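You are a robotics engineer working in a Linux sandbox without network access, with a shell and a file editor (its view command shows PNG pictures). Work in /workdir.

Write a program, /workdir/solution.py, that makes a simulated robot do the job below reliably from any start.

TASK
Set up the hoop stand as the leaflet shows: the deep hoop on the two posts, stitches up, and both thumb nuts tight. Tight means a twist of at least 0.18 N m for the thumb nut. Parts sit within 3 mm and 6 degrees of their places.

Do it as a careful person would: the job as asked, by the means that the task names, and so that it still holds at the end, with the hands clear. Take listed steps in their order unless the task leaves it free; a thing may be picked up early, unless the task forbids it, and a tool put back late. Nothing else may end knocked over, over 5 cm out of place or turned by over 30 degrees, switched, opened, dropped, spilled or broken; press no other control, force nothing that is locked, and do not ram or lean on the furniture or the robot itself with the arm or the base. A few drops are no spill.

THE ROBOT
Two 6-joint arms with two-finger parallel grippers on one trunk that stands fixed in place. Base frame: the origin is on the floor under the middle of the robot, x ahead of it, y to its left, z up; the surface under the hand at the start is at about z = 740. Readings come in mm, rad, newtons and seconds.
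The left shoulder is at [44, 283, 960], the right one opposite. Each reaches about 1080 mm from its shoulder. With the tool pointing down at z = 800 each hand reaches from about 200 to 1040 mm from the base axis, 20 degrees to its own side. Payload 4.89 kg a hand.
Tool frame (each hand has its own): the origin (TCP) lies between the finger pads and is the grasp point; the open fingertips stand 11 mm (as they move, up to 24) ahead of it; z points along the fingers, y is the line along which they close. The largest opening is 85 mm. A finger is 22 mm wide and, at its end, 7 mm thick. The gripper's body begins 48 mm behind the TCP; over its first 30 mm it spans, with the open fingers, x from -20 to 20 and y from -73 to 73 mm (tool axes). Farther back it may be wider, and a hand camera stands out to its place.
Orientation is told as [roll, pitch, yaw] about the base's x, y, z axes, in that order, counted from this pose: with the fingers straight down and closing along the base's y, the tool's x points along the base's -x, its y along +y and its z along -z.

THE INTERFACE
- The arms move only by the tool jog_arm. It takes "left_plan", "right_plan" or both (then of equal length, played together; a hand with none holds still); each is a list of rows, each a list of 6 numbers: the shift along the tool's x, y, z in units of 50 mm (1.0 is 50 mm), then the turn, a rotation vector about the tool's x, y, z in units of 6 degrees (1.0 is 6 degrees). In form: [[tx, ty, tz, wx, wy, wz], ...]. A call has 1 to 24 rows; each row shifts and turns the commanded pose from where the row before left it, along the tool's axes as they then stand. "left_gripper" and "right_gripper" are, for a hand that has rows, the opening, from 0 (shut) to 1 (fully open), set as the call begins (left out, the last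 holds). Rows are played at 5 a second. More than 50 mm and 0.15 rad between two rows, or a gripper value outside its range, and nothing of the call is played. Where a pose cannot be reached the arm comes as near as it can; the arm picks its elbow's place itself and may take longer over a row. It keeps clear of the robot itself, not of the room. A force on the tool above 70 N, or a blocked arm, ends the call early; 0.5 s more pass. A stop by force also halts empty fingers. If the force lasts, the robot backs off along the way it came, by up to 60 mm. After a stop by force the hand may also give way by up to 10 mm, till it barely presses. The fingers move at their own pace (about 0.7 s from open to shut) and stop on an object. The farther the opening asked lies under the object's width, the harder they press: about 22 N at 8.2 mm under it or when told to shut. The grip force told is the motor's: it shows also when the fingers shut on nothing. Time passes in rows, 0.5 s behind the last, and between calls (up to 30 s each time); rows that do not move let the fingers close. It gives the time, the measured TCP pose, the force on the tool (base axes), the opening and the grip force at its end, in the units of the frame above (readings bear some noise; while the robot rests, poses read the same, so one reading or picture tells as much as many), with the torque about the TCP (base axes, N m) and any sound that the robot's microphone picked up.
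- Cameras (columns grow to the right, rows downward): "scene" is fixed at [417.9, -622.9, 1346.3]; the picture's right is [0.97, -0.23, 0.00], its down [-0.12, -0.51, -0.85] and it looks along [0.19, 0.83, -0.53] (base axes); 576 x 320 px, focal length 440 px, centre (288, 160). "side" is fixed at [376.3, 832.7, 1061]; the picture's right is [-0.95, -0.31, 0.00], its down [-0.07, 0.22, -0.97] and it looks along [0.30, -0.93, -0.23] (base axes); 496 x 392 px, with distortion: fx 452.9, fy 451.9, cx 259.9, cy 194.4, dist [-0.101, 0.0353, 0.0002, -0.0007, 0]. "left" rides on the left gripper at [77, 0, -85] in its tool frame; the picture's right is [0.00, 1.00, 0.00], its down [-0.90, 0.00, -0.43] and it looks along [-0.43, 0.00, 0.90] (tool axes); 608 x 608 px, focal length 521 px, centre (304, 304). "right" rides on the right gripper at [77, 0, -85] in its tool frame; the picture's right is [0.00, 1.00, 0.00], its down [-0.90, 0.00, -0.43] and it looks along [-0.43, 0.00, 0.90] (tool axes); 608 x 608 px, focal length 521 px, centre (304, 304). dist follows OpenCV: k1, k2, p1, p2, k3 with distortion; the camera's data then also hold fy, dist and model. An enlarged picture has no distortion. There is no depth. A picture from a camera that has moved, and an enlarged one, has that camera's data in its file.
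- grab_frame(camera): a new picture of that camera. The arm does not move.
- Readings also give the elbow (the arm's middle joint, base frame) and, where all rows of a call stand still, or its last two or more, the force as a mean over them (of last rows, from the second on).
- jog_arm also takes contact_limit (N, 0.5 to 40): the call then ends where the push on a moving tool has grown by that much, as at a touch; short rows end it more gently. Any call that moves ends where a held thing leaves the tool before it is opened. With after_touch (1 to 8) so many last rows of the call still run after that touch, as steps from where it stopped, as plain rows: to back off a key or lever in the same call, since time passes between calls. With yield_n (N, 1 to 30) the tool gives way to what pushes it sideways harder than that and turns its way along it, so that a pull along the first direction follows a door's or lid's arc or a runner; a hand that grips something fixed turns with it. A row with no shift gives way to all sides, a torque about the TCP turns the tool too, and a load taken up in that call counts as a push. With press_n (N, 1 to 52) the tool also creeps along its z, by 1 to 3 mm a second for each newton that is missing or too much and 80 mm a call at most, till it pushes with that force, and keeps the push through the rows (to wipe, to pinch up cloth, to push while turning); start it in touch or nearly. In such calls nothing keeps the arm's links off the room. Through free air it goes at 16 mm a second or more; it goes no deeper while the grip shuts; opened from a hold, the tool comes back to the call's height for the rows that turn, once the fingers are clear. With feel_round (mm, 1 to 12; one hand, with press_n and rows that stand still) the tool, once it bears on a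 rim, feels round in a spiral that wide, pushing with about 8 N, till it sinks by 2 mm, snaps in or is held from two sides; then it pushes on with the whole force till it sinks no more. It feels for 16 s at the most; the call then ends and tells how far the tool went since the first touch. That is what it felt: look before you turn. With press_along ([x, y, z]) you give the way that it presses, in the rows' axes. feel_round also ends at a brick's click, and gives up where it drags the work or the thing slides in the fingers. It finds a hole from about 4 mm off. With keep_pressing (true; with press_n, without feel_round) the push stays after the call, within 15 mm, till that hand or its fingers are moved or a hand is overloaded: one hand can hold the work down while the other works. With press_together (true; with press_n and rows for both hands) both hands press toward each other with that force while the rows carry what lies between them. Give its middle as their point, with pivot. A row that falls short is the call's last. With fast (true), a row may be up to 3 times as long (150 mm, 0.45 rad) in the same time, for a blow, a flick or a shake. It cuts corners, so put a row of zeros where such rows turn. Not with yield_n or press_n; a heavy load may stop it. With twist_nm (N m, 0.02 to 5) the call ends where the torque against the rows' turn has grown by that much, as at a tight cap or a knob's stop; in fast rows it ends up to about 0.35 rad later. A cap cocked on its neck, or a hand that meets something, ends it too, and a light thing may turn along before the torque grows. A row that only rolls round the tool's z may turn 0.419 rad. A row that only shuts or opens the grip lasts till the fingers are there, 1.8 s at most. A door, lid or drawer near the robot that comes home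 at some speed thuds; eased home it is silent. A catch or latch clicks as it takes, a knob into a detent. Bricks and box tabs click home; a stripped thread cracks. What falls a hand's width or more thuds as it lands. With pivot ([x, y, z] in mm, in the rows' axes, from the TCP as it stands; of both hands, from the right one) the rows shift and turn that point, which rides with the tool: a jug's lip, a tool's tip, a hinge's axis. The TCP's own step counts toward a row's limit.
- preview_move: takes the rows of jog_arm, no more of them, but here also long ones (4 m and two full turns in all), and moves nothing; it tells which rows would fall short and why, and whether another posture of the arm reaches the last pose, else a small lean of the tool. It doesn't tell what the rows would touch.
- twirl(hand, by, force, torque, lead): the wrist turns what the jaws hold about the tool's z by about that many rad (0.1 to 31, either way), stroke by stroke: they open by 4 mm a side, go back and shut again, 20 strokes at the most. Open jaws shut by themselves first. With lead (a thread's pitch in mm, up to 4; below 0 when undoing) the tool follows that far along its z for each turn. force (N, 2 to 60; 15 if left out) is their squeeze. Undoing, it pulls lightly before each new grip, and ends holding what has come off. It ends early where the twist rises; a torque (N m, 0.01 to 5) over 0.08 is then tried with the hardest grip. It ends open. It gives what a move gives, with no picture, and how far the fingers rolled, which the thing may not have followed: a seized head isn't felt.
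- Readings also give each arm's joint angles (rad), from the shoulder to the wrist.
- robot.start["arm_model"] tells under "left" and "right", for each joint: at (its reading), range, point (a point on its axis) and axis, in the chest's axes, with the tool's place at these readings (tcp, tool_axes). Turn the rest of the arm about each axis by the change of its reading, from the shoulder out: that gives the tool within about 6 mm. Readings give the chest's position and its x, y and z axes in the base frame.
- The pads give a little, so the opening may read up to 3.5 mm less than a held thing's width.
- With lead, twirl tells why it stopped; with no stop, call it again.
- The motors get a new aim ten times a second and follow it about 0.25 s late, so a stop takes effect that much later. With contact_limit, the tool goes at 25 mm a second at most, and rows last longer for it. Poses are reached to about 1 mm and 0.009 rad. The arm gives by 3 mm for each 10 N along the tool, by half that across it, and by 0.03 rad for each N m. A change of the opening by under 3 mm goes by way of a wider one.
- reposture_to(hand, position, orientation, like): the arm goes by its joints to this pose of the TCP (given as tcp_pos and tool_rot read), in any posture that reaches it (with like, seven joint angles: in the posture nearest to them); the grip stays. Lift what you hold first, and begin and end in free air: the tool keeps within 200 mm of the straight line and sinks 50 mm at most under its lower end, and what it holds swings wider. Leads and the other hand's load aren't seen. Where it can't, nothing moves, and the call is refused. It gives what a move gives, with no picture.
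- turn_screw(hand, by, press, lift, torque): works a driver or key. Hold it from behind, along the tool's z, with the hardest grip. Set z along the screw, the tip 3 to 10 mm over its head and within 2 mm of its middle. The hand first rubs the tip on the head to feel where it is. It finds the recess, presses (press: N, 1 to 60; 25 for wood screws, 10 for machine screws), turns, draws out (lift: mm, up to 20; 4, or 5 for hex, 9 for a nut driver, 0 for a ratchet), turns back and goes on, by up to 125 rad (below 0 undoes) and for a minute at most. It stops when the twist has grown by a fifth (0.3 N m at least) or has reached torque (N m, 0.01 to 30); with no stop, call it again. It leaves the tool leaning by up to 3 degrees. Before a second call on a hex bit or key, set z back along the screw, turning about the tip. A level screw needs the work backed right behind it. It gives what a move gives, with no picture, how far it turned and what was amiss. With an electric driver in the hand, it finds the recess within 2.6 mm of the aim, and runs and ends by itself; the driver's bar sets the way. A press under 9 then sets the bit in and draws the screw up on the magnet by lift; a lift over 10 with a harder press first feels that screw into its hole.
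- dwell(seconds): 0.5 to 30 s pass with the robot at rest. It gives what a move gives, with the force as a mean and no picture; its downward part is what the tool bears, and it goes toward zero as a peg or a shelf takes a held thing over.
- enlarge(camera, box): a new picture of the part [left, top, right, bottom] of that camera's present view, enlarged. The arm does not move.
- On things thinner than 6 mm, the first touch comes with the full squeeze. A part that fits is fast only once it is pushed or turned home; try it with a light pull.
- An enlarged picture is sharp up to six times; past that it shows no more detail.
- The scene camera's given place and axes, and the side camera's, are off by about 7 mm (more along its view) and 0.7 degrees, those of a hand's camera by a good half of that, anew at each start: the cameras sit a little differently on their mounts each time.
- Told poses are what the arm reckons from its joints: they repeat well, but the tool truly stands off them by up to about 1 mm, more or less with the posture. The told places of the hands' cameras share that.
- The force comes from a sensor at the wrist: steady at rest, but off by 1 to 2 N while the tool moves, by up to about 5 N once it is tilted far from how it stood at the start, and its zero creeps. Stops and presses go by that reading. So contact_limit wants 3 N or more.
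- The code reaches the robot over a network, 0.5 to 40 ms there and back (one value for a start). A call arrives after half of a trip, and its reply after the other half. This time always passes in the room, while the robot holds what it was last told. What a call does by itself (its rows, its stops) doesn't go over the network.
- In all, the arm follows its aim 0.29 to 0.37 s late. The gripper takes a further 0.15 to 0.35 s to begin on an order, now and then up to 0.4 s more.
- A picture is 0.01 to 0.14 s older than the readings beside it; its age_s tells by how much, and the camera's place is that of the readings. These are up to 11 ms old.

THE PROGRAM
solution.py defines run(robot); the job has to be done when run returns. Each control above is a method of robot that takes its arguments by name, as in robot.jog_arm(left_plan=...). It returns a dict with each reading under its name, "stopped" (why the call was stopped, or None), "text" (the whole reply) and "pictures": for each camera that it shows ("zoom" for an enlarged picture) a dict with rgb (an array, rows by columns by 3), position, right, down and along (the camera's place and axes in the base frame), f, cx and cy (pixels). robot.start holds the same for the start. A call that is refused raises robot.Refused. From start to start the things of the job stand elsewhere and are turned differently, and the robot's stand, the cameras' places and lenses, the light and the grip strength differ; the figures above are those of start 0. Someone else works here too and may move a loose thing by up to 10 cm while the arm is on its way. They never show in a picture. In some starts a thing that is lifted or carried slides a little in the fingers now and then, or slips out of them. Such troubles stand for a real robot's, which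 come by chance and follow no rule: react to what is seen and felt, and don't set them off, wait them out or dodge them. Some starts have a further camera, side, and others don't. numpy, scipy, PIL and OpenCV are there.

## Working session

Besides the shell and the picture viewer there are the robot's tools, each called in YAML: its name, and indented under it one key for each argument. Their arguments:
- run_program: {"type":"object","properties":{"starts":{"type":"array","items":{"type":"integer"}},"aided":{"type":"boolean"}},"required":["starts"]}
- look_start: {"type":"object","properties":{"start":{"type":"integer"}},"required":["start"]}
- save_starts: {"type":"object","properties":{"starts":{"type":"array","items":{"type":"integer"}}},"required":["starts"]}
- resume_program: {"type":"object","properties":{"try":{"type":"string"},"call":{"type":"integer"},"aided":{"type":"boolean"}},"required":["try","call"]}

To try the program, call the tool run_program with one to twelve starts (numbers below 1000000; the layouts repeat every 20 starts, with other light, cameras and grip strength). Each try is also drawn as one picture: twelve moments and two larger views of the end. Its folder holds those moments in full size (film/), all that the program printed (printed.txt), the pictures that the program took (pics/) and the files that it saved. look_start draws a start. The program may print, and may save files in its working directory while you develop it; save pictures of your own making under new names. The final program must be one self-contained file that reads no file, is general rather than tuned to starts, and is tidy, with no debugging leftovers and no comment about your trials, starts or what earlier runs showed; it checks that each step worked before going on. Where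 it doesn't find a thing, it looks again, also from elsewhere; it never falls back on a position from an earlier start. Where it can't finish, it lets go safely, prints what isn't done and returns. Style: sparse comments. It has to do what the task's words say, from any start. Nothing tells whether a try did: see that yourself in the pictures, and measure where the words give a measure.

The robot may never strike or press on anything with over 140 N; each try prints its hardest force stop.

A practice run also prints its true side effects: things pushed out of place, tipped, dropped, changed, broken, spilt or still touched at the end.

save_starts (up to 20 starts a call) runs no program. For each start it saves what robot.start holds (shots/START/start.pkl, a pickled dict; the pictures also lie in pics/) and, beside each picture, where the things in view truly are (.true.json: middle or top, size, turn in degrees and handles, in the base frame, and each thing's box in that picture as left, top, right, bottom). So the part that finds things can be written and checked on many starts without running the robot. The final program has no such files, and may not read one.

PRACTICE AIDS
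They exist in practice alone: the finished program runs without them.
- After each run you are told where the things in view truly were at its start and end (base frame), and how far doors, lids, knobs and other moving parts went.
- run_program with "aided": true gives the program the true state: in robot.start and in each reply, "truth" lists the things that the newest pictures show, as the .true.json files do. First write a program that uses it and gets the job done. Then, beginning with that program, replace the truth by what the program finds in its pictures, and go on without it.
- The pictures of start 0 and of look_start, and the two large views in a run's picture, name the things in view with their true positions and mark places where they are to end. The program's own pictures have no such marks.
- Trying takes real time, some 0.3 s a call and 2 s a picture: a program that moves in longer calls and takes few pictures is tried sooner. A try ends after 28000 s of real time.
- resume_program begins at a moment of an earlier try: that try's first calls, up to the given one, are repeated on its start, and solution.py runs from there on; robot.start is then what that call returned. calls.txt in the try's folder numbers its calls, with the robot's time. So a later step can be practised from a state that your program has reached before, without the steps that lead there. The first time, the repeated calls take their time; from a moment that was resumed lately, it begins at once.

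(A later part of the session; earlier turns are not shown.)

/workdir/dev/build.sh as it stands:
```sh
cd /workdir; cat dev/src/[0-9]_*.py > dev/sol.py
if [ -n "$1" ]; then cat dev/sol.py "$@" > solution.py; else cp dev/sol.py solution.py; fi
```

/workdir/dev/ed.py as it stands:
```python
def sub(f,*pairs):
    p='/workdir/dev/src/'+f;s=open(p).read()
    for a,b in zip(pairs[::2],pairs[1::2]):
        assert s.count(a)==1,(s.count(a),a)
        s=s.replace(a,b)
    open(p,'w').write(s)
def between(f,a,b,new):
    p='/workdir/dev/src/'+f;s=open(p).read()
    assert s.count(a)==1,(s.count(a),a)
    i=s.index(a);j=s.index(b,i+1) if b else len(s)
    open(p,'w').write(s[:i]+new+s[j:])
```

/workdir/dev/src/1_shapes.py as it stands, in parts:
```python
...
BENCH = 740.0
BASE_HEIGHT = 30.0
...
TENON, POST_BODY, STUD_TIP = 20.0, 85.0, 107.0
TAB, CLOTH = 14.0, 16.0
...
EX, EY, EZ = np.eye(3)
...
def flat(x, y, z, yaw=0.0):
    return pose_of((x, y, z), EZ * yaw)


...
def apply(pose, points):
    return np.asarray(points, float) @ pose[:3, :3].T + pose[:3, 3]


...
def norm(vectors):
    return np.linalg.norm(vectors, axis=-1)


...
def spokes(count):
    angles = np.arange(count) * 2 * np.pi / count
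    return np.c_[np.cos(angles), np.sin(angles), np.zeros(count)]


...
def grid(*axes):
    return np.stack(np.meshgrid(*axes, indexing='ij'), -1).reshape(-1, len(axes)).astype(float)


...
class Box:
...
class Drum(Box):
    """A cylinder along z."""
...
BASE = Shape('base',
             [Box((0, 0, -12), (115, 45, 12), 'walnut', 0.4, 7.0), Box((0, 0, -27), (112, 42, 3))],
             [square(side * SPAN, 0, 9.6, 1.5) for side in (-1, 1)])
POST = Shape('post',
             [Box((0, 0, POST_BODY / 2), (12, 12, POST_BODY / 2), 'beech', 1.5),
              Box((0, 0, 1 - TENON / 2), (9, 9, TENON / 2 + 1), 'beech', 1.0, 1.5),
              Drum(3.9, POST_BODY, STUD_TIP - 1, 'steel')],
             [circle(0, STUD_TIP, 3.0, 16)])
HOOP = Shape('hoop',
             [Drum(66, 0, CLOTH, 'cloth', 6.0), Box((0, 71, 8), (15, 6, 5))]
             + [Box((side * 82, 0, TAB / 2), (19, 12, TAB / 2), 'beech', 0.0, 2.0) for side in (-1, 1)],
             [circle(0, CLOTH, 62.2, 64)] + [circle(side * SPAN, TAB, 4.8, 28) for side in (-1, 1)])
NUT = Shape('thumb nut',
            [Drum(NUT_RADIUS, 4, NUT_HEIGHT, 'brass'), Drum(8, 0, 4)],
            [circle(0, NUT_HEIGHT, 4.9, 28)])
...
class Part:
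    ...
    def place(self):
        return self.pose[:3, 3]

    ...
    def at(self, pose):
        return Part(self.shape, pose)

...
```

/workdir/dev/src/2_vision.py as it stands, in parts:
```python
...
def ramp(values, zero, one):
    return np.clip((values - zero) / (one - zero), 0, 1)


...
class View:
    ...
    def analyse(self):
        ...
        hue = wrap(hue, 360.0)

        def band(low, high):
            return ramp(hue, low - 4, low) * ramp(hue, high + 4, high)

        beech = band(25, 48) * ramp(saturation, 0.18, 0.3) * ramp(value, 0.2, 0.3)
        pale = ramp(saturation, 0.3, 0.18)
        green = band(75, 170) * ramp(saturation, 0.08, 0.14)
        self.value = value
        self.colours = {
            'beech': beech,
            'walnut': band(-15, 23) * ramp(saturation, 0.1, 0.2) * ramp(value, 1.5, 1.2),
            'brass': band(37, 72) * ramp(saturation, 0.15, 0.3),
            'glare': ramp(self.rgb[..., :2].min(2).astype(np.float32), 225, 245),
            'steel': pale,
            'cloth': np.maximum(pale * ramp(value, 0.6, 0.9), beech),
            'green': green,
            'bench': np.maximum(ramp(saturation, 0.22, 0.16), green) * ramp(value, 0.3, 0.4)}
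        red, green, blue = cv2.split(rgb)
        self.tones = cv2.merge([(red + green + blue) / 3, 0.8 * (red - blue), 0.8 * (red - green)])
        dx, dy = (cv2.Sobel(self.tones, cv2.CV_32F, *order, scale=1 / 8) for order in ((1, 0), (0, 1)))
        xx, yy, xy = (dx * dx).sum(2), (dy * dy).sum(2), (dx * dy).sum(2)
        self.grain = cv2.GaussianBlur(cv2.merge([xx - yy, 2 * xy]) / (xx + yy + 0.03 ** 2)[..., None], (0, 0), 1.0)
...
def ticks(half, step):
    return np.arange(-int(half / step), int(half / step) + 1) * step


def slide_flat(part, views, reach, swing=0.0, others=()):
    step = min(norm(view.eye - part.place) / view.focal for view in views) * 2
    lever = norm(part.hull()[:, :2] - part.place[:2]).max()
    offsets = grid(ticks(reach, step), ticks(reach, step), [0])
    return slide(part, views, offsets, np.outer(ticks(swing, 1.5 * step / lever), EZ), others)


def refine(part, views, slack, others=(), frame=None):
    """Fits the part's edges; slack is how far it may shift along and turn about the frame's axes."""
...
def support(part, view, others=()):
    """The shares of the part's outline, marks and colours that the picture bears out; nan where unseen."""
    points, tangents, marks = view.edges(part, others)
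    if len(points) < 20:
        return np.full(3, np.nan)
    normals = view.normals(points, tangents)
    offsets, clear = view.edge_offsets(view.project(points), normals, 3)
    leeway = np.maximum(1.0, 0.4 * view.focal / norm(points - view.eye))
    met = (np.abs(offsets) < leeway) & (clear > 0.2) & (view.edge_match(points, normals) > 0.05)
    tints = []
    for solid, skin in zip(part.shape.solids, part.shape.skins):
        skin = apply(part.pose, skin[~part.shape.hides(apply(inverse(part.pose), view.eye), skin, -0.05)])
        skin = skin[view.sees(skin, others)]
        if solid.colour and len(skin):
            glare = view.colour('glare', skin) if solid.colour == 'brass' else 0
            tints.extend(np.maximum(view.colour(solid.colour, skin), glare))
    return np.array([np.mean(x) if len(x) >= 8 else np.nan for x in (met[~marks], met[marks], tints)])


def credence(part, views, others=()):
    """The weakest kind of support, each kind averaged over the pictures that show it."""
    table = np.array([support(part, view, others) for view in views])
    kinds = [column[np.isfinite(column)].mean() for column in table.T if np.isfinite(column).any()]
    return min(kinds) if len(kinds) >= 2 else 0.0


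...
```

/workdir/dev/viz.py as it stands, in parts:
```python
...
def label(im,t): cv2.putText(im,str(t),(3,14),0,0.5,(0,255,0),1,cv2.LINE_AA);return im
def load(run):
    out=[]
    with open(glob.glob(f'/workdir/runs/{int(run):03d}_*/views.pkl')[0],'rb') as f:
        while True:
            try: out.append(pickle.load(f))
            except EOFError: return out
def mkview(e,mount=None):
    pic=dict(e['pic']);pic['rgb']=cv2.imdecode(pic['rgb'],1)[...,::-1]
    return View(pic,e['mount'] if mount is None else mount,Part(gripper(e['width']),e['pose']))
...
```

run_program:
  starts: [11,12,13,14,15,16,17,18,19]
  aided: true

```text
start 11: the program ran to its end; ended at 61 s after 44 calls; force stops 0; side effects: none; picture: runs/011_start11/film.png
truly, at the start (base frame, mm): hoop stand base middle [664.0, 16.0, 755.0], turned 131.0 degrees; square post middle [475.0, 118.0, 803.0], turned -90.0 degrees; square post middle [475.0, 62.0, 803.0], turned -90.0 degrees; deep embroidery hoop middle [634.0, 257.0, 748.0], turned 9.0 degrees; thumb nut middle [517.0, 131.0, 747.0], turned 18.0 degrees; thumb nut middle [448.0, -120.0, 747.0], turned 62.0 degrees; notched arm middle [590.0, -169.0, 750.0], turned -180.0 degrees; notched arm middle [590.0, -227.0, 750.0], turned 180.0 degrees; red tape gun middle [614.0, 452.0, 769.0], turned 10.0 degrees; bearing ring middle [465.0, -310.0, 745.0], turned -90.0 degrees; bearing ring middle [465.0, -380.0, 745.0], turned -90.0 degrees; swift foot middle [635.0, -395.0, 789.0], turned -90.0 degrees; brown carton right wall middle [570.0, 630.0, 744.0], turned to 2.0 degrees (shut 90.0, open 0.0); brown carton right top flap middle [650.0, 630.0, 744.0], turned to -0.0 degrees (shut 90.0, open 0.0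); brown carton right bottom flap middle [490.0, 630.0, 744.0], turned to -0.0 degrees (shut 90.0, open 0.0)
truly, at the end (base frame, mm): hoop stand base middle [664.0, 16.0, 755.0], turned 131.0 degrees; square post middle [475.0, 118.0, 803.0], turned -90.0 degrees; square post middle [475.0, 62.0, 803.0], turned -90.0 degrees; deep embroidery hoop middle [634.0, 257.0, 748.0], turned 9.0 degrees; thumb nut middle [517.0, 131.0, 747.0], turned 18.0 degrees; thumb nut middle [448.0, -120.0, 747.0], turned 62.0 degrees; swift peg middle [485.0, -575.0, 786.0], turned -90.0 degrees; swift peg middle [535.0, -575.0, 786.0], turned -90.0 degrees; swift knob middle [465.0, -453.0, 752.0], turned -90.0 degrees; swift peg middle [585.0, -575.0, 786.0], turned -90.0 degrees; bearing ring middle [465.0, -380.0, 745.0], turned -90.0 degrees; swift peg middle [635.0, -575.0, 786.0], turned -90.0 degrees; bearing ring middle [465.0, -310.0, 745.0], turned -90.0 degrees; red tape gun middle [614.0, 452.0, 769.0], turned 10.0 degrees; swift foot middle [635.0, -395.0, 789.0], turned -90.0 degrees; notched arm middle [590.0, -227.0, 750.0], turned 180.0 degrees
truly, parts that move: brown carton right wall turns from 90 (shut) to 0 (open) degrees: 2 at the start, 2 to 2 on the way, 2 at the end; brown carton right top flap turns from 90 (shut) to 0 (open) degrees: -0 at the start, -0 to -0 on the way, -0 at the end; brown carton right bottom flap turns from 90 (shut) to 0 (open) degrees: -0 at the start, -0 to -0 on the way, -0 at the end

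start 12: the program ran to its end; ended at 62 s after 44 calls; force stops 0; side effects: none; picture: runs/011_start12/film.png
truly, at the start (base frame, mm): hoop stand base middle [658.0, 51.0, 755.0], turned -85.0 degrees; square post middle [575.0, 118.0, 803.0], turned -90.0 degrees; square post middle [575.0, 62.0, 803.0], turned -90.0 degrees; deep embroidery hoop middle [708.0, 260.0, 748.0], turned -1.0 degrees; thumb nut middle [813.0, -44.0, 747.0], turned -14.0 degrees; thumb nut middle [557.0, -16.0, 747.0], turned -27.0 degrees; notched arm middle [690.0, -169.0, 750.0], turned -180.0 degrees; notched arm middle [690.0, -227.0, 750.0], turned 180.0 degrees; bearing ring middle [565.0, -310.0, 745.0], turned -90.0 degrees; red tape gun middle [714.0, 452.0, 769.0], turned 10.0 degrees; bearing ring middle [565.0, -380.0, 745.0], turned -90.0 degrees; swift knob middle [565.0, -453.0, 752.0], turned -90.0 degrees; swift foot middle [735.0, -395.0, 789.0], turned -90.0 degrees
truly, at the end (base frame, mm): hoop stand base middle [658.0, 51.0, 755.0], turned -85.0 degrees; square post middle [575.0, 118.0, 803.0], turned -90.0 degrees; square post middle [575.0, 62.0, 803.0], turned -90.0 degrees; deep embroidery hoop middle [708.0, 260.0, 748.0], turned -1.0 degrees; thumb nut middle [813.0, -44.0, 747.0], turned -14.0 degrees; thumb nut middle [557.0, -16.0, 747.0], turned -27.0 degrees; swift peg middle [585.0, -575.0, 786.0], turned -90.0 degrees; swift knob middle [565.0, -453.0, 752.0], turned -90.0 degrees; swift peg middle [635.0, -575.0, 786.0], turned -90.0 degrees; bearing ring middle [565.0, -380.0, 745.0], turned -90.0 degrees; bearing ring middle [565.0, -310.0, 745.0], turned -90.0 degrees; swift peg middle [685.0, -575.0,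 786.0], turned -90.0 degrees; brown carton right bottom flap middle [590.0, 630.0, 744.0], turned to -0.0 degrees (shut 90.0, open 0.0); brown carton back bottom flap middle [586.0, 660.0, 751.0], turned to 0.0 degrees (shut 90.0, open 0.0); swift peg middle [735.0, -575.0, 786.0], turned -90.0 degrees; brown carton right wall middle [670.0, 630.0, 744.0], turned to 2.0 degrees (shut 90.0, open 0.0)
truly, parts that move: brown carton right wall turns from 90 (shut) to 0 (open) degrees: 2 at the start, 2 to 2 on the way, 2 at the end; brown carton back top flap turns from 90 (shut) to 0 (open) degrees: 0 at the start, 0 to 0 on the way, 0 at the end; brown carton right bottom flap turns from 90 (shut) to 0 (open) degrees: -0 at the start, -0 to -0 on the way, -0 at the end; brown carton back wall turns from 90 (shut) to 0 (open) degrees: 178 at the start, 178 to 178 on the way, 178 at the end; brown carton back bottom flap turns from 90 (shut) to 0 (open) degrees: 0 at the start, 0 to 0 on the way, 0 at the end

start 13: the program ran to its end; ended at 61 s after 44 calls; force stops 0; side effects: none; picture: runs/011_start13/film.png
truly, at the start (base frame, mm): hoop stand base middle [643.0, -58.0, 755.0], turned -89.0 degrees; square post middle [475.0, 18.0, 803.0], turned -90.0 degrees; square post middle [475.0, -38.0, 803.0], turned -90.0 degrees; deep embroidery hoop middle [621.0, 175.0, 748.0], turned 1.0 degrees; thumb nut middle [553.0, -91.0, 747.0], turned 28.0 degrees; thumb nut middle [467.0, -111.0, 747.0], turned -69.0 degrees; notched arm middle [590.0, -327.0, 750.0], turned -180.0 degrees; notched arm middle [590.0, -269.0, 750.0], turned -180.0 degrees; red tape gun middle [614.0, 352.0, 769.0], turned 10.0 degrees; swift foot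 middle [635.0, -495.0, 789.0], turned -90.0 degrees; bearing ring middle [465.0, -410.0, 745.0], turned -90.0 degrees; skein swift leaflet middle [884.0, -475.0, 873.0], turned -90.0 degrees; hoop stand leaflet middle [872.0, 24.0, 873.0], turned -90.0 degrees; bearing ring middle [465.0, -480.0, 745.0], turned -90.0 degrees; swift knob middle [465.0, -553.0, 752.0], turned -90.0 degrees; swift peg middle [635.0, -675.0, 786.0], turned -90.0 degrees
truly, at the end (base frame, mm): hoop stand base middle [643.0, -58.0, 755.0], turned -89.0 degrees; square post middle [475.0, 18.0, 803.0], turned -90.0 degrees; square post middle [475.0, -38.0, 803.0], turned -90.0 degrees; deep embroidery hoop middle [621.0, 175.0, 748.0], turned 1.0 degrees; thumb nut middle [553.0, -91.0, 747.0], turned 28.0 degrees; thumb nut middle [467.0, -111.0, 747.0], turned -69.0 degrees; bearing ring middle [465.0, -480.0, 745.0], turned -90.0 degrees; swift knob middle [465.0, -553.0, 752.0], turned -90.0 degrees; bearing ring middle [465.0, -410.0, 745.0], turned -90.0 degrees; brown carton back bottom flap middle [486.0, 560.0, 751.0], turned to 0.0 degrees (shut 90.0, open 0.0); brown carton right bottom flap middle [490.0, 530.0, 744.0], turned to -0.0 degrees (shut 90.0, open 0.0); swift peg middle [485.0, -675.0, 786.0], turned -90.0 degrees; swift peg middle [535.0, -675.0, 786.0], turned -90.0 degrees; brown carton right wall middle [570.0, 530.0, 744.0], turned to 2.0 degrees (shut 90.0, open 0.0); brown carton back wall middle [570.0, 560.0, 751.0], turned to 178.0 degrees (shut 90.0, open 0.0); swift peg middle [585.0, -675.0, 786.0], turned -90.0 degrees
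truly, parts that move: brown carton right top flap turns from 90 (shut) to 0 (open) degrees: -0 at the start, -0 to -0 on the way, -0 at the end; brown carton right wall turns from 90 (shut) to 0 (open) degrees: 2 at the start, 2 to 2 on the way, 2 at the end; brown carton back bottom flap turns from 90 (shut) to 0 (open) degrees: 0 at the start, 0 to 0 on the way, 0 at the end; brown carton right bottom flap turns from 90 (shut) to 0 (open) degrees: -0 at the start, -0 to -0 on the way, -0 at the end; brown carton back wall turns from 90 (shut) to 0 (open) degrees: 178 at the start, 178 to 178 on the way, 178 at the end; brown carton back top flap turns from 90 (shut) to 0 (open) degrees: 0 at the start, 0 to 0 on the way, 0 at the end; brown carton front bottom flap turns from 90 (shut) to 0 (open) degrees: 0 at the start, 0 to 0 on the way, 0 at the end; brown carton left bottom flap turns from 90 (shut) to 0 (open) degrees: 0 at the start, 0 to 0 on the way, 0 at the end

start 14: the program ran to its end; ended at 68 s after 47 calls; force stops 0; side effects: none; picture: runs/011_start14/film.png
truly, at the start (base frame, mm): hoop stand base middle [783.0, 49.0, 755.0], turned 12.0 degrees; square post middle [625.0, 68.0, 803.0], turned -90.0 degrees; square post middle [625.0, 12.0, 803.0], turned -90.0 degrees; deep embroidery hoop middle [760.0, 217.0, 748.0], turned 1.0 degrees; thumb nut middle [759.0, -102.0, 747.0], turned 29.0 degrees; thumb nut middle [621.0, 258.0, 747.0], turned 51.0 degrees; bearing ring middle [615.0, -360.0, 745.0], turned -90.0 degrees; notched arm middle [740.0, -219.0, 750.0], turned -180.0 degrees; notched arm middle [740.0, -277.0, 750.0], turned 180.0 degrees; bearing ring middle [615.0, -430.0, 745.0], turned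 -90.0 degrees
truly, at the end (base frame, mm): hoop stand base middle [783.0, 49.0, 755.0], turned 12.0 degrees; square post middle [625.0, 68.0, 803.0], turned -90.0 degrees; square post middle [625.0, 12.0, 803.0], turned -90.0 degrees; deep embroidery hoop middle [760.0, 217.0, 748.0], turned 1.0 degrees; thumb nut middle [759.0, -102.0, 747.0], turned 29.0 degrees; thumb nut middle [621.0, 258.0, 747.0], turned 51.0 degrees; swift knob middle [615.0, -503.0, 752.0], turned -90.0 degrees; bearing ring middle [615.0, -430.0, 745.0], turned -90.0 degrees; swift peg middle [635.0, -625.0, 786.0], turned -90.0 degrees; bearing ring middle [615.0, -360.0, 745.0], turned -90.0 degrees; brown carton right bottom flap middle [640.0, 580.0, 744.0], turned to -0.0 degrees (shut 90.0, open 0.0); brown carton back bottom flap middle [636.0, 610.0, 751.0], turned to 0.0 degrees (shut 90.0, open 0.0); swift peg middle [685.0, -625.0, 786.0], turned -90.0 degrees; swift peg middle [735.0, -625.0, 786.0], turned -90.0 degrees; brown carton right wall middle [720.0, 580.0, 744.0], turned to 2.0 degrees (shut 90.0, open 0.0); brown carton back wall middle [720.0, 610.0, 751.0], turned to 178.0 degrees (shut 90.0, open 0.0)
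truly, parts that move: brown carton right top flap turns from 90 (shut) to 0 (open) degrees: -0 at the start, -0 to -0 on the way, -0 at the end; brown carton right wall turns from 90 (shut) to 0 (open) degrees: 2 at the start, 2 to 2 on the way, 2 at the end; brown carton back top flap turns from 90 (shut) to 0 (open) degrees: 0 at the start, 0 to 0 on the way, 0 at the end; brown carton back wall turns from 90 (shut) to 0 (open) degrees: 178 at the start, 178 to 178 on the way, 178 at the end; brown carton right bottom flap turns from 90 (shut) to 0 (open) degrees: -0 at the start, -0 to -0 on the way, -0 at the end; brown carton back bottom flap turns from 90 (shut) to 0 (open) degrees: 0 at the start, 0 to 0 on the way, 0 at the end

start 15: the program ran to its end; ended at 62 s after 44 calls; force stops 0; side effects: none; picture: runs/011_start15/film.png
truly, at the start (base frame, mm): hoop stand base middle [694.0, 3.0, 755.0], turned -106.0 degrees; square post middle [475.0, 68.0, 803.0], turned -90.0 degrees; square post middle [475.0, 12.0, 803.0], turned -90.0 degrees; deep embroidery hoop middle [600.0, 210.0, 748.0], turned 0.0 degrees; thumb nut middle [546.0, -37.0, 747.0], turned 19.0 degrees; thumb nut middle [523.0, -109.0, 747.0], turned -74.0 degrees; notched arm middle [590.0, -219.0, 750.0], turned -180.0 degrees; notched arm middle [590.0, -277.0, 750.0], turned 180.0 degrees; bearing ring middle [465.0, -360.0, 745.0], turned -90.0 degrees; swift foot middle [635.0, -445.0, 789.0], turned -90.0 degrees; skein swift leaflet middle [884.0, -425.0, 873.0], turned -90.0 degrees; red tape gun middle [614.0, 402.0, 769.0], turned 10.0 degrees; hoop stand leaflet middle [884.0, 70.0, 873.0], turned -90.0 degrees
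truly, at the end (base frame, mm): hoop stand base middle [694.0, 3.0, 755.0], turned -106.0 degrees; square post middle [475.0, 68.0, 803.0], turned -90.0 degrees; square post middle [475.0, 12.0, 803.0], turned -90.0 degrees; deep embroidery hoop middle [600.0, 210.0, 748.0], turned 0.0 degrees; thumb nut middle [546.0, -37.0, 747.0], turned 19.0 degrees; thumb nut middle [523.0, -109.0, 747.0], turned -74.0 degrees; swift knob middle [465.0, -503.0, 752.0], turned -90.0 degrees; swift peg middle [485.0, -625.0, 786.0], turned -90.0 degrees; bearing ring middle [465.0, -430.0, 745.0], turned -90.0 degrees; swift peg middle [535.0, -625.0, 786.0], turned -90.0 degrees; brown carton right bottom flap middle [490.0, 580.0, 744.0], turned to -0.0 degrees (shut 90.0, open 0.0); bearing ring middle [465.0, -360.0, 745.0], turned -90.0 degrees; brown carton back bottom flap middle [486.0, 610.0, 751.0], turned to 0.0 degrees (shut 90.0, open 0.0); swift peg middle [585.0, -625.0, 786.0], turned -90.0 degrees; brown carton right wall middle [570.0, 580.0, 744.0], turned to 2.0 degrees (shut 90.0, open 0.0); brown carton back wall middle [570.0, 610.0, 751.0], turned to 178.0 degrees (shut 90.0, open 0.0)
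truly, parts that move: brown carton right wall turns from 90 (shut) to 0 (open) degrees: 2 at the start, 2 to 2 on the way, 2 at the end; brown carton right bottom flap turns from 90 (shut) to 0 (open) degrees: -0 at the start, -0 to -0 on the way, -0 at the end; brown carton back top flap turns from 90 (shut) to 0 (open) degrees: 0 at the start, 0 to 0 on the way, 0 at the end; brown carton back wall turns from 90 (shut) to 0 (open) degrees: 178 at the start, 178 to 178 on the way, 178 at the end; brown carton back bottom flap turns from 90 (shut) to 0 (open) degrees: 0 at the start, 0 to 0 on the way, 0 at the end; brown carton front bottom flap turns from 90 (shut) to 0 (open) degrees: 0 at the start, 0 to 0 on the way, 0 at the end; brown carton left bottom flap turns from 90 (shut) to 0 (open) degrees: 0 at the start, 0 to 0 on the way, 0 at the end

start 16: the program ran to its end; ended at 62 s after 44 calls; force stops 0; side effects: none; picture: runs/011_start16/film.png
truly, at the start (base frame, mm): hoop stand base middle [724.0, -74.0, 755.0], turned -78.0 degrees; square post middle [525.0, 18.0, 803.0], turned -90.0 degrees; square post middle [525.0, -38.0, 803.0], turned -90.0 degrees; deep embroidery hoop middle [604.0, 173.0, 748.0], turned 0.0 degrees; thumb nut middle [598.0, -79.0, 747.0], turned 53.0 degrees; thumb nut middle [620.0, 1.0, 747.0], turned 0.0 degrees; notched arm middle [640.0, -327.0, 750.0], turned -180.0 degrees; notched arm middle [640.0, -269.0, 750.0], turned -180.0 degrees; bearing ring middle [515.0, -410.0, 745.0], turned -90.0 degrees; swift foot middle [685.0, -495.0, 789.0], turned -90.0 degrees; bearing ring middle [515.0, -480.0, 745.0], turned -90.0 degrees; swift knob middle [515.0, -553.0, 752.0], turned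 -90.0 degrees; red tape gun middle [664.0, 352.0, 769.0], turned 10.0 degrees; hoop stand leaflet middle [915.0, 19.0, 873.0], turned -88.0 degrees; swift peg middle [585.0, -675.0, 786.0], turned -90.0 degrees; swift peg middle [635.0, -675.0, 786.0], turned -90.0 degrees
truly, at the end (base frame, mm): hoop stand base middle [724.0, -74.0, 755.0], turned -78.0 degrees; square post middle [525.0, 18.0, 803.0], turned -90.0 degrees; square post middle [525.0, -38.0, 803.0], turned -90.0 degrees; deep embroidery hoop middle [604.0, 173.0, 748.0], turned 0.0 degrees; thumb nut middle [598.0, -79.0, 747.0], turned 53.0 degrees; thumb nut middle [620.0, 1.0, 747.0], turned 0.0 degrees; bearing ring middle [515.0, -480.0, 745.0], turned -90.0 degrees; swift knob middle [515.0, -553.0, 752.0], turned -90.0 degrees; bearing ring middle [515.0, -410.0, 745.0], turned -90.0 degrees; brown carton back bottom flap middle [536.0, 560.0, 751.0], turned to 0.0 degrees (shut 90.0, open 0.0); brown carton right bottom flap middle [540.0, 530.0, 744.0], turned to -0.0 degrees (shut 90.0, open 0.0); swift peg middle [535.0, -675.0, 786.0], turned -90.0 degrees; swift peg middle [585.0, -675.0, 786.0], turned -90.0 degrees; brown carton back wall middle [620.0, 560.0, 751.0], turned to 178.0 degrees (shut 90.0, open 0.0); swift peg middle [635.0, -675.0, 786.0], turned -90.0 degrees; swift foot middle [685.0, -495.0, 789.0], turned -90.0 degrees
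truly, parts that move: brown carton right wall turns from 90 (shut) to 0 (open) degrees: 2 at the start, 2 to 2 on the way, 2 at the end; brown carton right top flap turns from 90 (shut) to 0 (open) degrees: -0 at the start, -0 to -0 on the way, -0 at the end; brown carton right bottom flap turns from 90 (shut) to 0 (open) degrees: -0 at the start, -0 to -0 on the way, -0 at the end; brown carton back bottom flap turns from 90 (shut) to 0 (open) degrees: 0 at the start, 0 to 0 on the way, 0 at the end; brown carton back wall turns from 90 (shut) to 0 (open) degrees: 178 at the start, 178 to 178 on the way, 178 at the end; brown carton front bottom flap turns from 90 (shut) to 0 (open) degrees: 0 at the start, 0 to 0 on the way, 0 at the end; brown carton left bottom flap turns from 90 (shut) to 0 (open) degrees: 0 at the start, 0 to 0 on the way, 0 at the end; brown carton back top flap turns from 90 (shut) to 0 (open) degrees: 0 at the start, 0 to 0 on the way, 0 at the end

start 17: the program ran to its end; ended at 65 s after 44 calls; force stops 0; side effects: none; picture: runs/011_start17/film.png
truly, at the start (base frame, mm): hoop stand base middle [787.0, -60.0, 755.0], turned -102.0 degrees; square post middle [575.0, 18.0, 803.0], turned -90.0 degrees; square post middle [575.0, -38.0, 803.0], turned -90.0 degrees; deep embroidery hoop middle [583.0, 151.0, 748.0], turned -3.0 degrees; thumb nut middle [664.0, -21.0, 747.0], turned 110.0 degrees; thumb nut middle [660.0, -158.0, 747.0], turned -130.0 degrees; red tape gun middle [714.0, 352.0, 769.0], turned 10.0 degrees; brown carton right wall middle [670.0, 530.0, 744.0], turned to 2.0 degrees (shut 90.0, open 0.0); notched arm middle [690.0, -269.0, 750.0], turned -180.0 degrees; brown carton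 right bottom flap middle [590.0, 530.0, 744.0], turned to -0.0 degrees (shut 90.0, open 0.0); bearing ring middle [565.0, -410.0, 745.0], turned -90.0 degrees; notched arm middle [690.0, -327.0, 750.0], turned 180.0 degrees; brown carton right top flap middle [750.0, 530.0, 744.0], turned to -0.0 degrees (shut 90.0, open 0.0); brown carton back wall middle [670.0, 560.0, 751.0], turned to 178.0 degrees (shut 90.0, open 0.0); brown carton back bottom flap middle [586.0, 560.0, 751.0], turned to 0.0 degrees (shut 90.0, open 0.0); brown carton back top flap middle [754.0, 560.0, 751.0], turned to 0.0 degrees (shut 90.0, open 0.0)
truly, at the end (base frame, mm): hoop stand base middle [787.0, -60.0, 755.0], turned -102.0 degrees; square post middle [575.0, 18.0, 803.0], turned -90.0 degrees; square post middle [575.0, -38.0, 803.0], turned -90.0 degrees; deep embroidery hoop middle [583.0, 151.0, 748.0], turned -3.0 degrees; thumb nut middle [664.0, -21.0, 747.0], turned 110.0 degrees; thumb nut middle [660.0, -158.0, 747.0], turned -130.0 degrees; bearing ring middle [565.0, -480.0, 745.0], turned -90.0 degrees; swift knob middle [565.0, -553.0, 752.0], turned -90.0 degrees; bearing ring middle [565.0, -410.0, 745.0], turned -90.0 degrees; swift peg middle [585.0, -675.0, 786.0], turned -90.0 degrees; swift peg middle [635.0, -675.0, 786.0], turned -90.0 degrees; swift peg middle [685.0, -675.0, 786.0], turned -90.0 degrees; swift foot middle [735.0, -495.0, 789.0], turned -90.0 degrees; notched arm middle [690.0, -327.0, 750.0], turned 180.0 degrees; red tape gun middle [714.0, 352.0, 769.0], turned 10.0 degrees; swift peg middle [735.0, -675.0, 786.0], turned -90.0 degrees
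truly, parts that move: brown carton right wall turns from 90 (shut) to 0 (open) degrees: 2 at the start, 2 to 2 on the way, 2 at the end; brown carton right bottom flap turns from 90 (shut) to 0 (open) degrees: -0 at the start, -0 to -0 on the way, -0 at the end; brown carton right top flap turns from 90 (shut) to 0 (open) degrees: -0 at the start, -0 to -0 on the way, -0 at the end; brown carton back wall turns from 90 (shut) to 0 (open) degrees: 178 at the start, 178 to 178 on the way, 178 at the end; brown carton back bottom flap turns from 90 (shut) to 0 (open) degrees: 0 at the start, 0 to 0 on the way, 0 at the end; brown carton back top flap turns from 90 (shut) to 0 (open) degrees: 0 at the start, 0 to 0 on the way, 0 at the end

start 18: the program ran to its end; ended at 65 s after 45 calls; force stops 0; side effects: none; picture: runs/011_start18/film.png
truly, at the start (base frame, mm): hoop stand base middle [645.0, -17.0, 755.0], turned 175.0 degrees; square post middle [475.0, 118.0, 803.0], turned -90.0 degrees; square post middle [475.0, 62.0, 803.0], turned -90.0 degrees; deep embroidery hoop middle [614.0, 272.0, 748.0], turned 0.0 degrees; thumb nut middle [654.0, 127.0, 747.0], turned -139.0 degrees; thumb nut middle [446.0, 268.0, 747.0], turned 121.0 degrees; red tape gun middle [614.0, 452.0, 769.0], turned 10.0 degrees; notched arm middle [590.0, -169.0, 750.0], turned -180.0 degrees; notched arm middle [590.0, -227.0, 750.0], turned -180.0 degrees; swift foot middle [635.0, -395.0, 789.0], turned -90.0 degrees; brown carton right top flap middle [650.0, 630.0, 744.0], turned to -0.0 degrees (shut 90.0, open 0.0); bearing ring middle [465.0, -310.0, 745.0], turned -90.0 degrees; skein swift leaflet middle [884.0, -375.0, 873.0], turned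 -90.0 degrees; brown carton back top flap middle [654.0, 660.0, 751.0], turned to 0.0 degrees (shut 90.0, open 0.0); brown carton right wall middle [570.0, 630.0, 744.0], turned to 2.0 degrees (shut 90.0, open 0.0); brown carton back wall middle [570.0, 660.0, 751.0], turned to 178.0 degrees (shut 90.0, open 0.0)
truly, at the end (base frame, mm): hoop stand base middle [645.0, -17.0, 755.0], turned 175.0 degrees; square post middle [475.0, 118.0, 803.0], turned -90.0 degrees; square post middle [475.0, 62.0, 803.0], turned -90.0 degrees; deep embroidery hoop middle [614.0, 272.0, 748.0], turned 0.0 degrees; thumb nut middle [654.0, 127.0, 747.0], turned -139.0 degrees; thumb nut middle [446.0, 268.0, 747.0], turned 121.0 degrees; swift peg middle [485.0, -575.0, 786.0], turned -90.0 degrees; swift peg middle [535.0, -575.0, 786.0], turned -90.0 degrees; swift knob middle [465.0, -453.0, 752.0], turned -90.0 degrees; swift peg middle [585.0, -575.0, 786.0], turned -90.0 degrees; bearing ring middle [465.0, -380.0, 745.0], turned -90.0 degrees; swift peg middle [635.0, -575.0, 786.0], turned -90.0 degrees; brown carton right bottom flap middle [490.0, 630.0, 744.0], turned to -0.0 degrees (shut 90.0, open 0.0); red tape gun middle [614.0, 452.0, 769.0], turned 10.0 degrees; bearing ring middle [465.0, -310.0, 745.0], turned -90.0 degrees; brown carton back bottom flap middle [486.0, 660.0, 751.0], turned to 0.0 degrees (shut 90.0, open 0.0)
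truly, parts that move: brown carton right top flap turns from 90 (shut) to 0 (open) degrees: -0 at the start, -0 to -0 on the way, -0 at the end; brown carton back top flap turns from 90 (shut) to 0 (open) degrees: 0 at the start, 0 to 0 on the way, 0 at the end; brown carton right wall turns from 90 (shut) to 0 (open) degrees: 2 at the start, 2 to 2 on the way, 2 at the end; brown carton back wall turns from 90 (shut) to 0 (open) degrees: 178 at the start, 178 to 178 on the way, 178 at the end; brown carton right bottom flap turns from 90 (shut) to 0 (open) degrees: -0 at the start, -0 to -0 on the way, -0 at the end; brown carton back bottom flap turns from 90 (shut) to 0 (open) degrees: 0 at the start, 0 to 0 on the way, 0 at the end; brown carton front bottom flap turns from 90 (shut) to 0 (open) degrees: 0 at the start, 0 to 0 on the way, 0 at the end

start 19: the program ran to its end; ended at 65 s after 44 calls; force stops 0; side effects: none; picture: runs/011_start19/film.png
truly, at the start (base frame, mm): hoop stand base middle [690.0, -64.0, 755.0], turned -106.0 degrees; square post middle [575.0, 18.0, 803.0], turned -90.0 degrees; square post middle [575.0, -38.0, 803.0], turned -90.0 degrees; deep embroidery hoop middle [719.0, 168.0, 748.0], turned 2.0 degrees; thumb nut middle [538.0, -173.0, 747.0], turned 171.0 degrees; thumb nut middle [816.0, -75.0, 747.0], turned -72.0 degrees; swift foot middle [735.0, -495.0, 789.0], turned -90.0 degrees; notched arm middle [690.0, -327.0, 750.0], turned 180.0 degrees; bearing ring middle [565.0, -410.0, 745.0], turned -90.0 degrees; bearing ring middle [565.0, -480.0, 745.0], turned -90.0 degrees; notched arm middle [690.0, -269.0, 750.0], turned -180.0 degrees; swift knob middle [565.0, -553.0, 752.0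], turned -90.0 degrees; swift peg middle [685.0, -675.0, 786.0], turned -90.0 degrees; swift peg middle [635.0, -675.0, 786.0], turned -90.0 degrees; swift peg middle [735.0, -675.0, 786.0], turned -90.0 degrees; swift peg middle [585.0, -675.0, 786.0], turned -90.0 degrees
truly, at the end (base frame, mm): hoop stand base middle [690.0, -64.0, 755.0], turned -106.0 degrees; square post middle [575.0, 18.0, 803.0], turned -90.0 degrees; square post middle [575.0, -38.0, 803.0], turned -90.0 degrees; deep embroidery hoop middle [719.0, 168.0, 748.0], turned 2.0 degrees; thumb nut middle [538.0, -173.0, 747.0], turned 171.0 degrees; thumb nut middle [816.0, -75.0, 747.0], turned -72.0 degrees; bearing ring middle [565.0, -480.0, 745.0], turned -90.0 degrees; swift knob middle [565.0, -553.0, 752.0], turned -90.0 degrees; bearing ring middle [565.0, -410.0, 745.0], turned -90.0 degrees; brown carton back bottom flap middle [586.0, 560.0, 751.0], turned to 0.0 degrees (shut 90.0, open 0.0); swift peg middle [585.0, -675.0, 786.0], turned -90.0 degrees; swift peg middle [635.0, -675.0, 786.0], turned -90.0 degrees; brown carton back wall middle [670.0, 560.0, 751.0], turned to 178.0 degrees (shut 90.0, open 0.0); brown carton front bottom flap middle [586.0, 700.0, 742.0], turned to 0.0 degrees (shut 90.0, open 0.0); swift peg middle [685.0, -675.0, 786.0], turned -90.0 degrees; brown carton left bottom flap middle [590.0, 730.0, 748.0], turned to 0.0 degrees (shut 90.0, open 0.0)
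truly, parts that move: brown carton right top flap turns from 90 (shut) to 0 (open) degrees: -0 at the start, -0 to -0 on the way, -0 at the end; brown carton right wall turns from 90 (shut) to 0 (open) degrees: 2 at the start, 2 to 2 on the way, 2 at the end; brown carton back top flap turns from 90 (shut) to 0 (open) degrees: 0 at the start, 0 to 0 on the way, 0 at the end; brown carton back wall turns from 90 (shut) to 0 (open) degrees: 178 at the start, 178 to 178 on the way, 178 at the end; brown carton back bottom flap turns from 90 (shut) to 0 (open) degrees: 0 at the start, 0 to 0 on the way, 0 at the end; brown carton front bottom flap turns from 90 (shut) to 0 (open) degrees: 0 at the start, 0 to 0 on the way, 0 at the end; brown carton left bottom flap turns from 90 (shut) to 0 (open) degrees: 0 at the start, 0 to 0 on the way, 0 at the end
```

```bash
cd /workdir/dev; python3 - <<'E'
from ed import *
s=open('viz.py').read()
s=s.replace("""def load(run):
    out=[]
    with open(glob.glob(f'/workdir/runs/{int(run):03d}_*/views.pkl')[0],'rb') as f:""","""def folder(start,run=None):
    return sorted(glob.glob(f'/workdir/runs/{"*" if run is None else "%03d"%run}_start{start}'))[-1]
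def data(s): return load(s,9 if s==1 else 10 if s<=10 else 11)
def load(start,run=None):
    out=[]
    with open(folder(start,run)+'/views.pkl','rb') as f:""")
s+='''
NAMES={'base':'hoop stand base','post':'square post','hoop':'deep embroidery hoop','thumb nut':'thumb nut'}
def true0(s,name):
    return [x for x in json.load(open(f'/workdir/shots/{s%20}/pics/000_scene.true.json'))['things'] if x['name']==NAMES[name]]
'''
open('viz.py','w').write(s)
sub('1_shapes.py',"[Drum(66, 0, CLOTH, 'cloth', 6.0), Box((0, 71, 8), (15, 6, 5))]\n","[Drum(66, 0, CLOTH, 'cloth', 6.0), Box((0, 0, 8), (15, 77, 5))]\n")
sub('2_vision.py',"""        self.value = value
""","""        glare = ramp(self.rgb[..., :2].min(2).astype(np.float32), 225, 245)
""","""            'brass': band(37, 72) * ramp(saturation, 0.15, 0.3),
            'glare': ramp(self.rgb[..., :2].min(2).astype(np.float32), 225, 245),
""","""            'brass': np.maximum(band(37, 72) * ramp(saturation, 0.15, 0.3), glare),
""","""            glare = view.colour('glare', skin) if solid.colour == 'brass' else 0
            tints.extend(np.maximum(view.colour(solid.colour, skin), glare))
""","""            tints.extend(view.colour(solid.colour, skin))
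""")
E
cat > src/3_search.py <<'E'


# ---------------------------------------------------------------- searching the bench

CELL = 2.0
AREA = np.stack(np.meshgrid(np.arange(300, 1000, CELL), np.arange(-400, 550, CELL), [0], indexing='ij'), -1)[:, :, 0]


def rings(*radii):
    return np.vstack([spokes(int(4 * radius) + 4) * radius for radius in radii])


def patch(x, y):
    return grid(ticks(x, CELL), ticks(y, CELL), [0])


def frame(x, y):
    return np.vstack([grid(ticks(x, CELL), [-y, y], [0]), grid([-x, x], ticks(y, CELL), [0])])


class Look:
    """How a resting shape looks from above.

    Each sign is (height, points, colour, whether the points show that colour); rests are the poses
    that the shape may then have, and period is the turn after which the signs repeat.
    """

    def __init__(self, shape, rests, period, signs, tries):
        self.shape, self.rests, self.period, self.signs, self.tries = shape, rests, period, signs, tries
        self.size = max(norm(points).max() for _, points, _, _ in signs)
        self.yaws = np.linspace(0, period, int(period * self.size / 9) + 1, endpoint=False)

    def guesses(self, view):
        """Yields the poses at which the picture's colours fit best."""
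        maps = {(z, colour): view.colour(colour, AREA + EZ * z) for z, _, colour, _ in self.signs}
        best, best_yaw = np.zeros((2, *AREA.shape[:2]))
        for yaw in self.yaws:
            score = 1.0
            for z, points, colour, shown in self.signs:
                cells = np.round(apply(flat(0, 0, 0, yaw), points)[:, :2] / CELL).astype(int)
                kernel = np.zeros((2 * np.abs(cells).max() + 1,) * 2, np.float32)
                np.add.at(kernel, tuple((cells + len(kernel) // 2).T), 1 / len(cells))
                share = cv2.filter2D(maps[z, colour], -1, kernel, borderType=cv2.BORDER_CONSTANT)
                score = score * (share if shown else 1 - share)
            best_yaw[score > best], best = yaw, np.maximum(best, score)
        for _ in range(self.tries):
            cell = np.unravel_index(best.argmax(), best.shape)
            if best[cell] < 0.12:
                return
            yield flat(*AREA[cell], best_yaw[cell])
            best[norm(AREA - AREA[cell]) < 16] = 0


BASE_LOOK = Look(BASE, [flat(0, 0, BENCH + BASE_HEIGHT)], np.pi,
                 [(BENCH + 24, patch(112, 42), 'walnut', True), (BENCH + 24, frame(124, 54), 'walnut', False)], 2)
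HOOP_LOOK = Look(HOOP, [flat(0, 0, BENCH)], np.pi,
                 [(BENCH + CLOTH, rings(64), 'beech', True), (BENCH + CLOTH, rings(10, 52, 57), 'steel', True),
                  (BENCH + CLOTH, grid([-98, -78, -74, -70, 70, 74, 78, 98], ticks(10, CELL), [0]), 'beech', True)], 1)
NUT_LOOK = Look(NUT, [flat(0, 0, BENCH)], 0.0,
                [(BENCH + 12, rings(8, 10, 12), 'brass', True), (BENCH + 12, rings(17, 19), 'brass', False)], 6)
POST_LOOK = Look(POST, [flat(0, 0, BENCH + TENON, yaw) for yaw in np.arange(6) * np.pi / 12], 0.0,
                 [(BENCH + z, rings(7, 11), 'beech', True) for z in (30, 50, 70, 90, 103)]
                 + [(BENCH + 103, rings(21), 'beech', False), (BENCH + 123, rings(1, 2), 'beech', False)], 6)


def on_bench(part, views, reach, others=()):
    """The resting part fitted within that reach of where it is thought to be."""
    swing = {NUT: 0.0, POST: 0.13}.get(part.shape, 0.07)
    part = slide_flat(part, views, reach, swing, others)
    return refine(part, views, (5, 5, 0.7, 0, 0, swing), others)


def search(look, views, others=()):
    """The parts with that look in the pictures, the best supported first."""
    sightings = []
    for view in views:
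        for guess in look.guesses(view):
            fits = [on_bench(Part(look.shape, guess @ rest), [view], 9, others) for rest in look.rests]
            sightings += [(credence(fit, [view], others), fit) for fit in fits]
    return sorted(sightings, key=lambda sighting: -sighting[0])
E
sh build.sh; cat > t2.py <<'E'
from viz import *
from multiprocessing import Pool
cv2.setNumThreads(1)
def job(s):
    L=data(s);V=[mkview(e) for e in L[:4]];out=''
    for nm in sys.argv[1].split(','):
        look=globals()[nm+'_LOOK'];t=time.time()
        T=[np.array(x['centre'][:2]) for x in true0(s,look.shape.name)]
        S=[search(look,[v]) for v in V]
        out+=' | %s '%nm[0]
        for c in T: out+='['+' '.join('%2d'%(99*max([0]+[k for k,p in q if norm(p.place[:2]-c)<17])) for q in S)+']'
        F=sorted([(k,i,tuple(p.place[:2].round())) for i,q in enumerate(S) for k,p in q if min(norm(p.place[:2]-c) for c in T)>=17])
        if F: out+=' f%2d v%d %4d %4d'%(99*F[-1][0],F[-1][1],*F[-1][2])
        out+=' %.0fs'%(time.time()-t)
    return '%2d'%s+out
with Pool(2) as p:
    for r in p.imap(job,eval(sys.argv[2]) if len(sys.argv)>2 else range(20)): print(r,flush=True)
E
export OMP_NUM_THREADS=1 OPENBLAS_NUM_THREADS=1; python3 t2.py BASE,HOOP,NUT,POST
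```

```text
 0 | B [ 0 98  0 84] f49 v2  730   52 3s | H [91  0 93  0] f24 v1  693 -231 4s | N [ 0 55 77 51][98 54  0 69] f94 v1  569 -384 0s | P [76 76 82 53][79 71 79 53] f46 v3  579   92 5s
 1 | B [81 76  0 59] f42 v3  558   15 3s | H [91  0 93  0] f22 v1  540 -228 4s | N [75 95  0  0][66  0  0  0] f48 v2  836  184 0s | P [68 40  0  0][76 82  0  0] f44 v0  550  461 5s
 2 | B [51 79  0 84] f34 v3  695   34 3s | H [56  0 52  0] f20 v1  619 -184 4s | N [77 86 64 90][60 74 58 87] f42 v3  835 -380 1s | P [74  0  0  0][78 78  0  0] f48 v1  636 -125 4s
 3 | B [ 0 84  0 95] f46 v1  637  -25 3s | H [73  0 74  0] f15 v3  594 -267 3s | N [ 0 71  0  0][75 88  0  0] f54 v3  841 -365 0s | P [58 82  0  0][ 0 85  0  0] f45 v0  466   33 3s
 4 | B [76 72  0 75] f12 v2  956  223 3s | H [79  0 87  0] f27 v1  515 -171 3s | N [ 0 87  0  0][ 0 62  0  0] f44 v2  868  181 0s | P [74 45  0  0][75 84  0  0] f39 v2  511  195 5s
 5 | B [ 0 90  0 92] f17 v2  684  386 3s | H [86  0 76  0] f31 v1  727 -275 4s | N [ 0 76  0 87][ 0 81 83 78] f36 v1  681 -272 1s | P [77 69 79 88][75 37  0 77] f45 v0  562   24 4s
 6 | B [ 0 70  0 74] f47 v2  806   24 3s | H [93  0 90  0] f19 v3  721 -226 4s | N [ 0 91 80 60][91  0 68  0] f46 v1  821 -163 0s | P [73 78 66  0][75 77 70 80] f56 v0  561   90 5s
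 7 | B [ 0 84  0 79] f22 v2  619  362 3s | H [89 92 76  0] f19 v3  631 -268 3s | N [81 79 85  0][ 0  0  0 75] f46 v2  985   60 0s | P [55 73  0 78][ 0 81  0 80] f47 v0  511   31 5s
 8 | B [ 0 76  0 78] f11 v0  656  346 3s | H [80  0 81  0] f18 v3  639 -265 4s | N [ 0 73  0 43][77 39  0  0] f73 v2  925   56 0s | P [60 70  0 81][ 0 71  0 67] f50 v0  512   33 5s
 9 | B [ 0 79  0  0] f38 v3  544  -40 3s | H [89  0 93  0] f20 v1  485  110 4s | N [83 84 64 83][ 0 97 85 85] f42 v2  844  181 0s | P [77 45  0  0][75 87  0  0] f44 v2  635  214 5s
10 | B [ 0 87  0 83] f16 v0  650  368 3s | H [83  0 87 92] f16 v1  558   49 4s | N [ 0 84  0 62][83 81 83 77] f52 v2  960   68 0s | P [63 77  0 77][ 0 79  0 77] f45 v0  514   31 5s
11 | B [ 0 76 51 66] f40 v0  653   34 3s | H [89  0 91  0] f18 v1  589 -219 4s | N [83 67 67 80][ 0 62  0  0] f52 v2  925  196 1s | P [75 63  0  0][82 80  0  0] f50 v0  598  470 5s
12 | B [59 71 84 53] f42 v0  652   70 3s | H [81  0 85  0] f17 v3  694 -222 4s | N [ 0 53 95 74][53 79  0 66] f52 v1  811 -165 0s | P [76 76 78  0][78 56 65 62] f50 v0  559   73 5s
13 | B [ 0 95  0 85] f25 v3  643  -37 3s | H [72  0 73  0] f19 v3  587 -268 4s | N [ 0 63  0 91][ 0 69  0  0] f68 v1  862 -154 0s | P [75 65  0  0][ 0 76  0  0] f48 v0  459   44 4s
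14 | B [91 52 83 47] f89 v0  764   40 3s | H [58  0  0  0] f16 v2  840  422 3s | N [ 0 67  0 90][56  0 63  0] f43 v1  857 -218 0s | P [53  0 74 77][ 0 74  0 78] f41 v0  781  371 5s
15 | B [ 0 43  0 33] f47 v0  770   57 3s | H [87  0 93  0] f23 v3  591 -277 3s | N [89 67  0 59][ 0 69  0 59] f45 v0  592  160 0s | P [76 80  0  0][ 0 69  0  0] f49 v0  471   36 4s
16 | B [ 0 50  0 72] f15 v2  636  338 3s | H [84  0 87  0] f21 v3  639 -272 4s | N [ 0 89  0 92][67 93 85 67] f52 v2  963   58 1s | P [80 77  0 76][ 0 77  0 70] f51 v2  539   43 5s
17 | B [ 0 84  0 87] f14 v0  705  343 3s | H [38  0 37  0] f16 v3  686 -270 4s | N [ 0 90 87 57][ 0 88  0 71] f39 v3  533  128 1s | P [64 84  0 74][ 0 89  0 88] f63 v2  582   40 4s
18 | B [71 66 30 74] f35 v0  625  -16 3s | H [85  0 93  0] f18 v3  586 -229 3s | N [70  0 73 89][43  0  0  0] f50 v2  924  190 0s | P [74 54  0  0][78 79  0  0] f56 v0  598  464 5s
19 | B [ 0 78  0 83] f39 v3  685  -81 3s | H [81  0 75 95] f18 v1  491    6 3s | N [ 0 87  0 57][ 0 42  0 60] f42 v0  722  148 0s | P [63 80  0 68][ 0 83  0 86] f61 v2  579   40 5s
```

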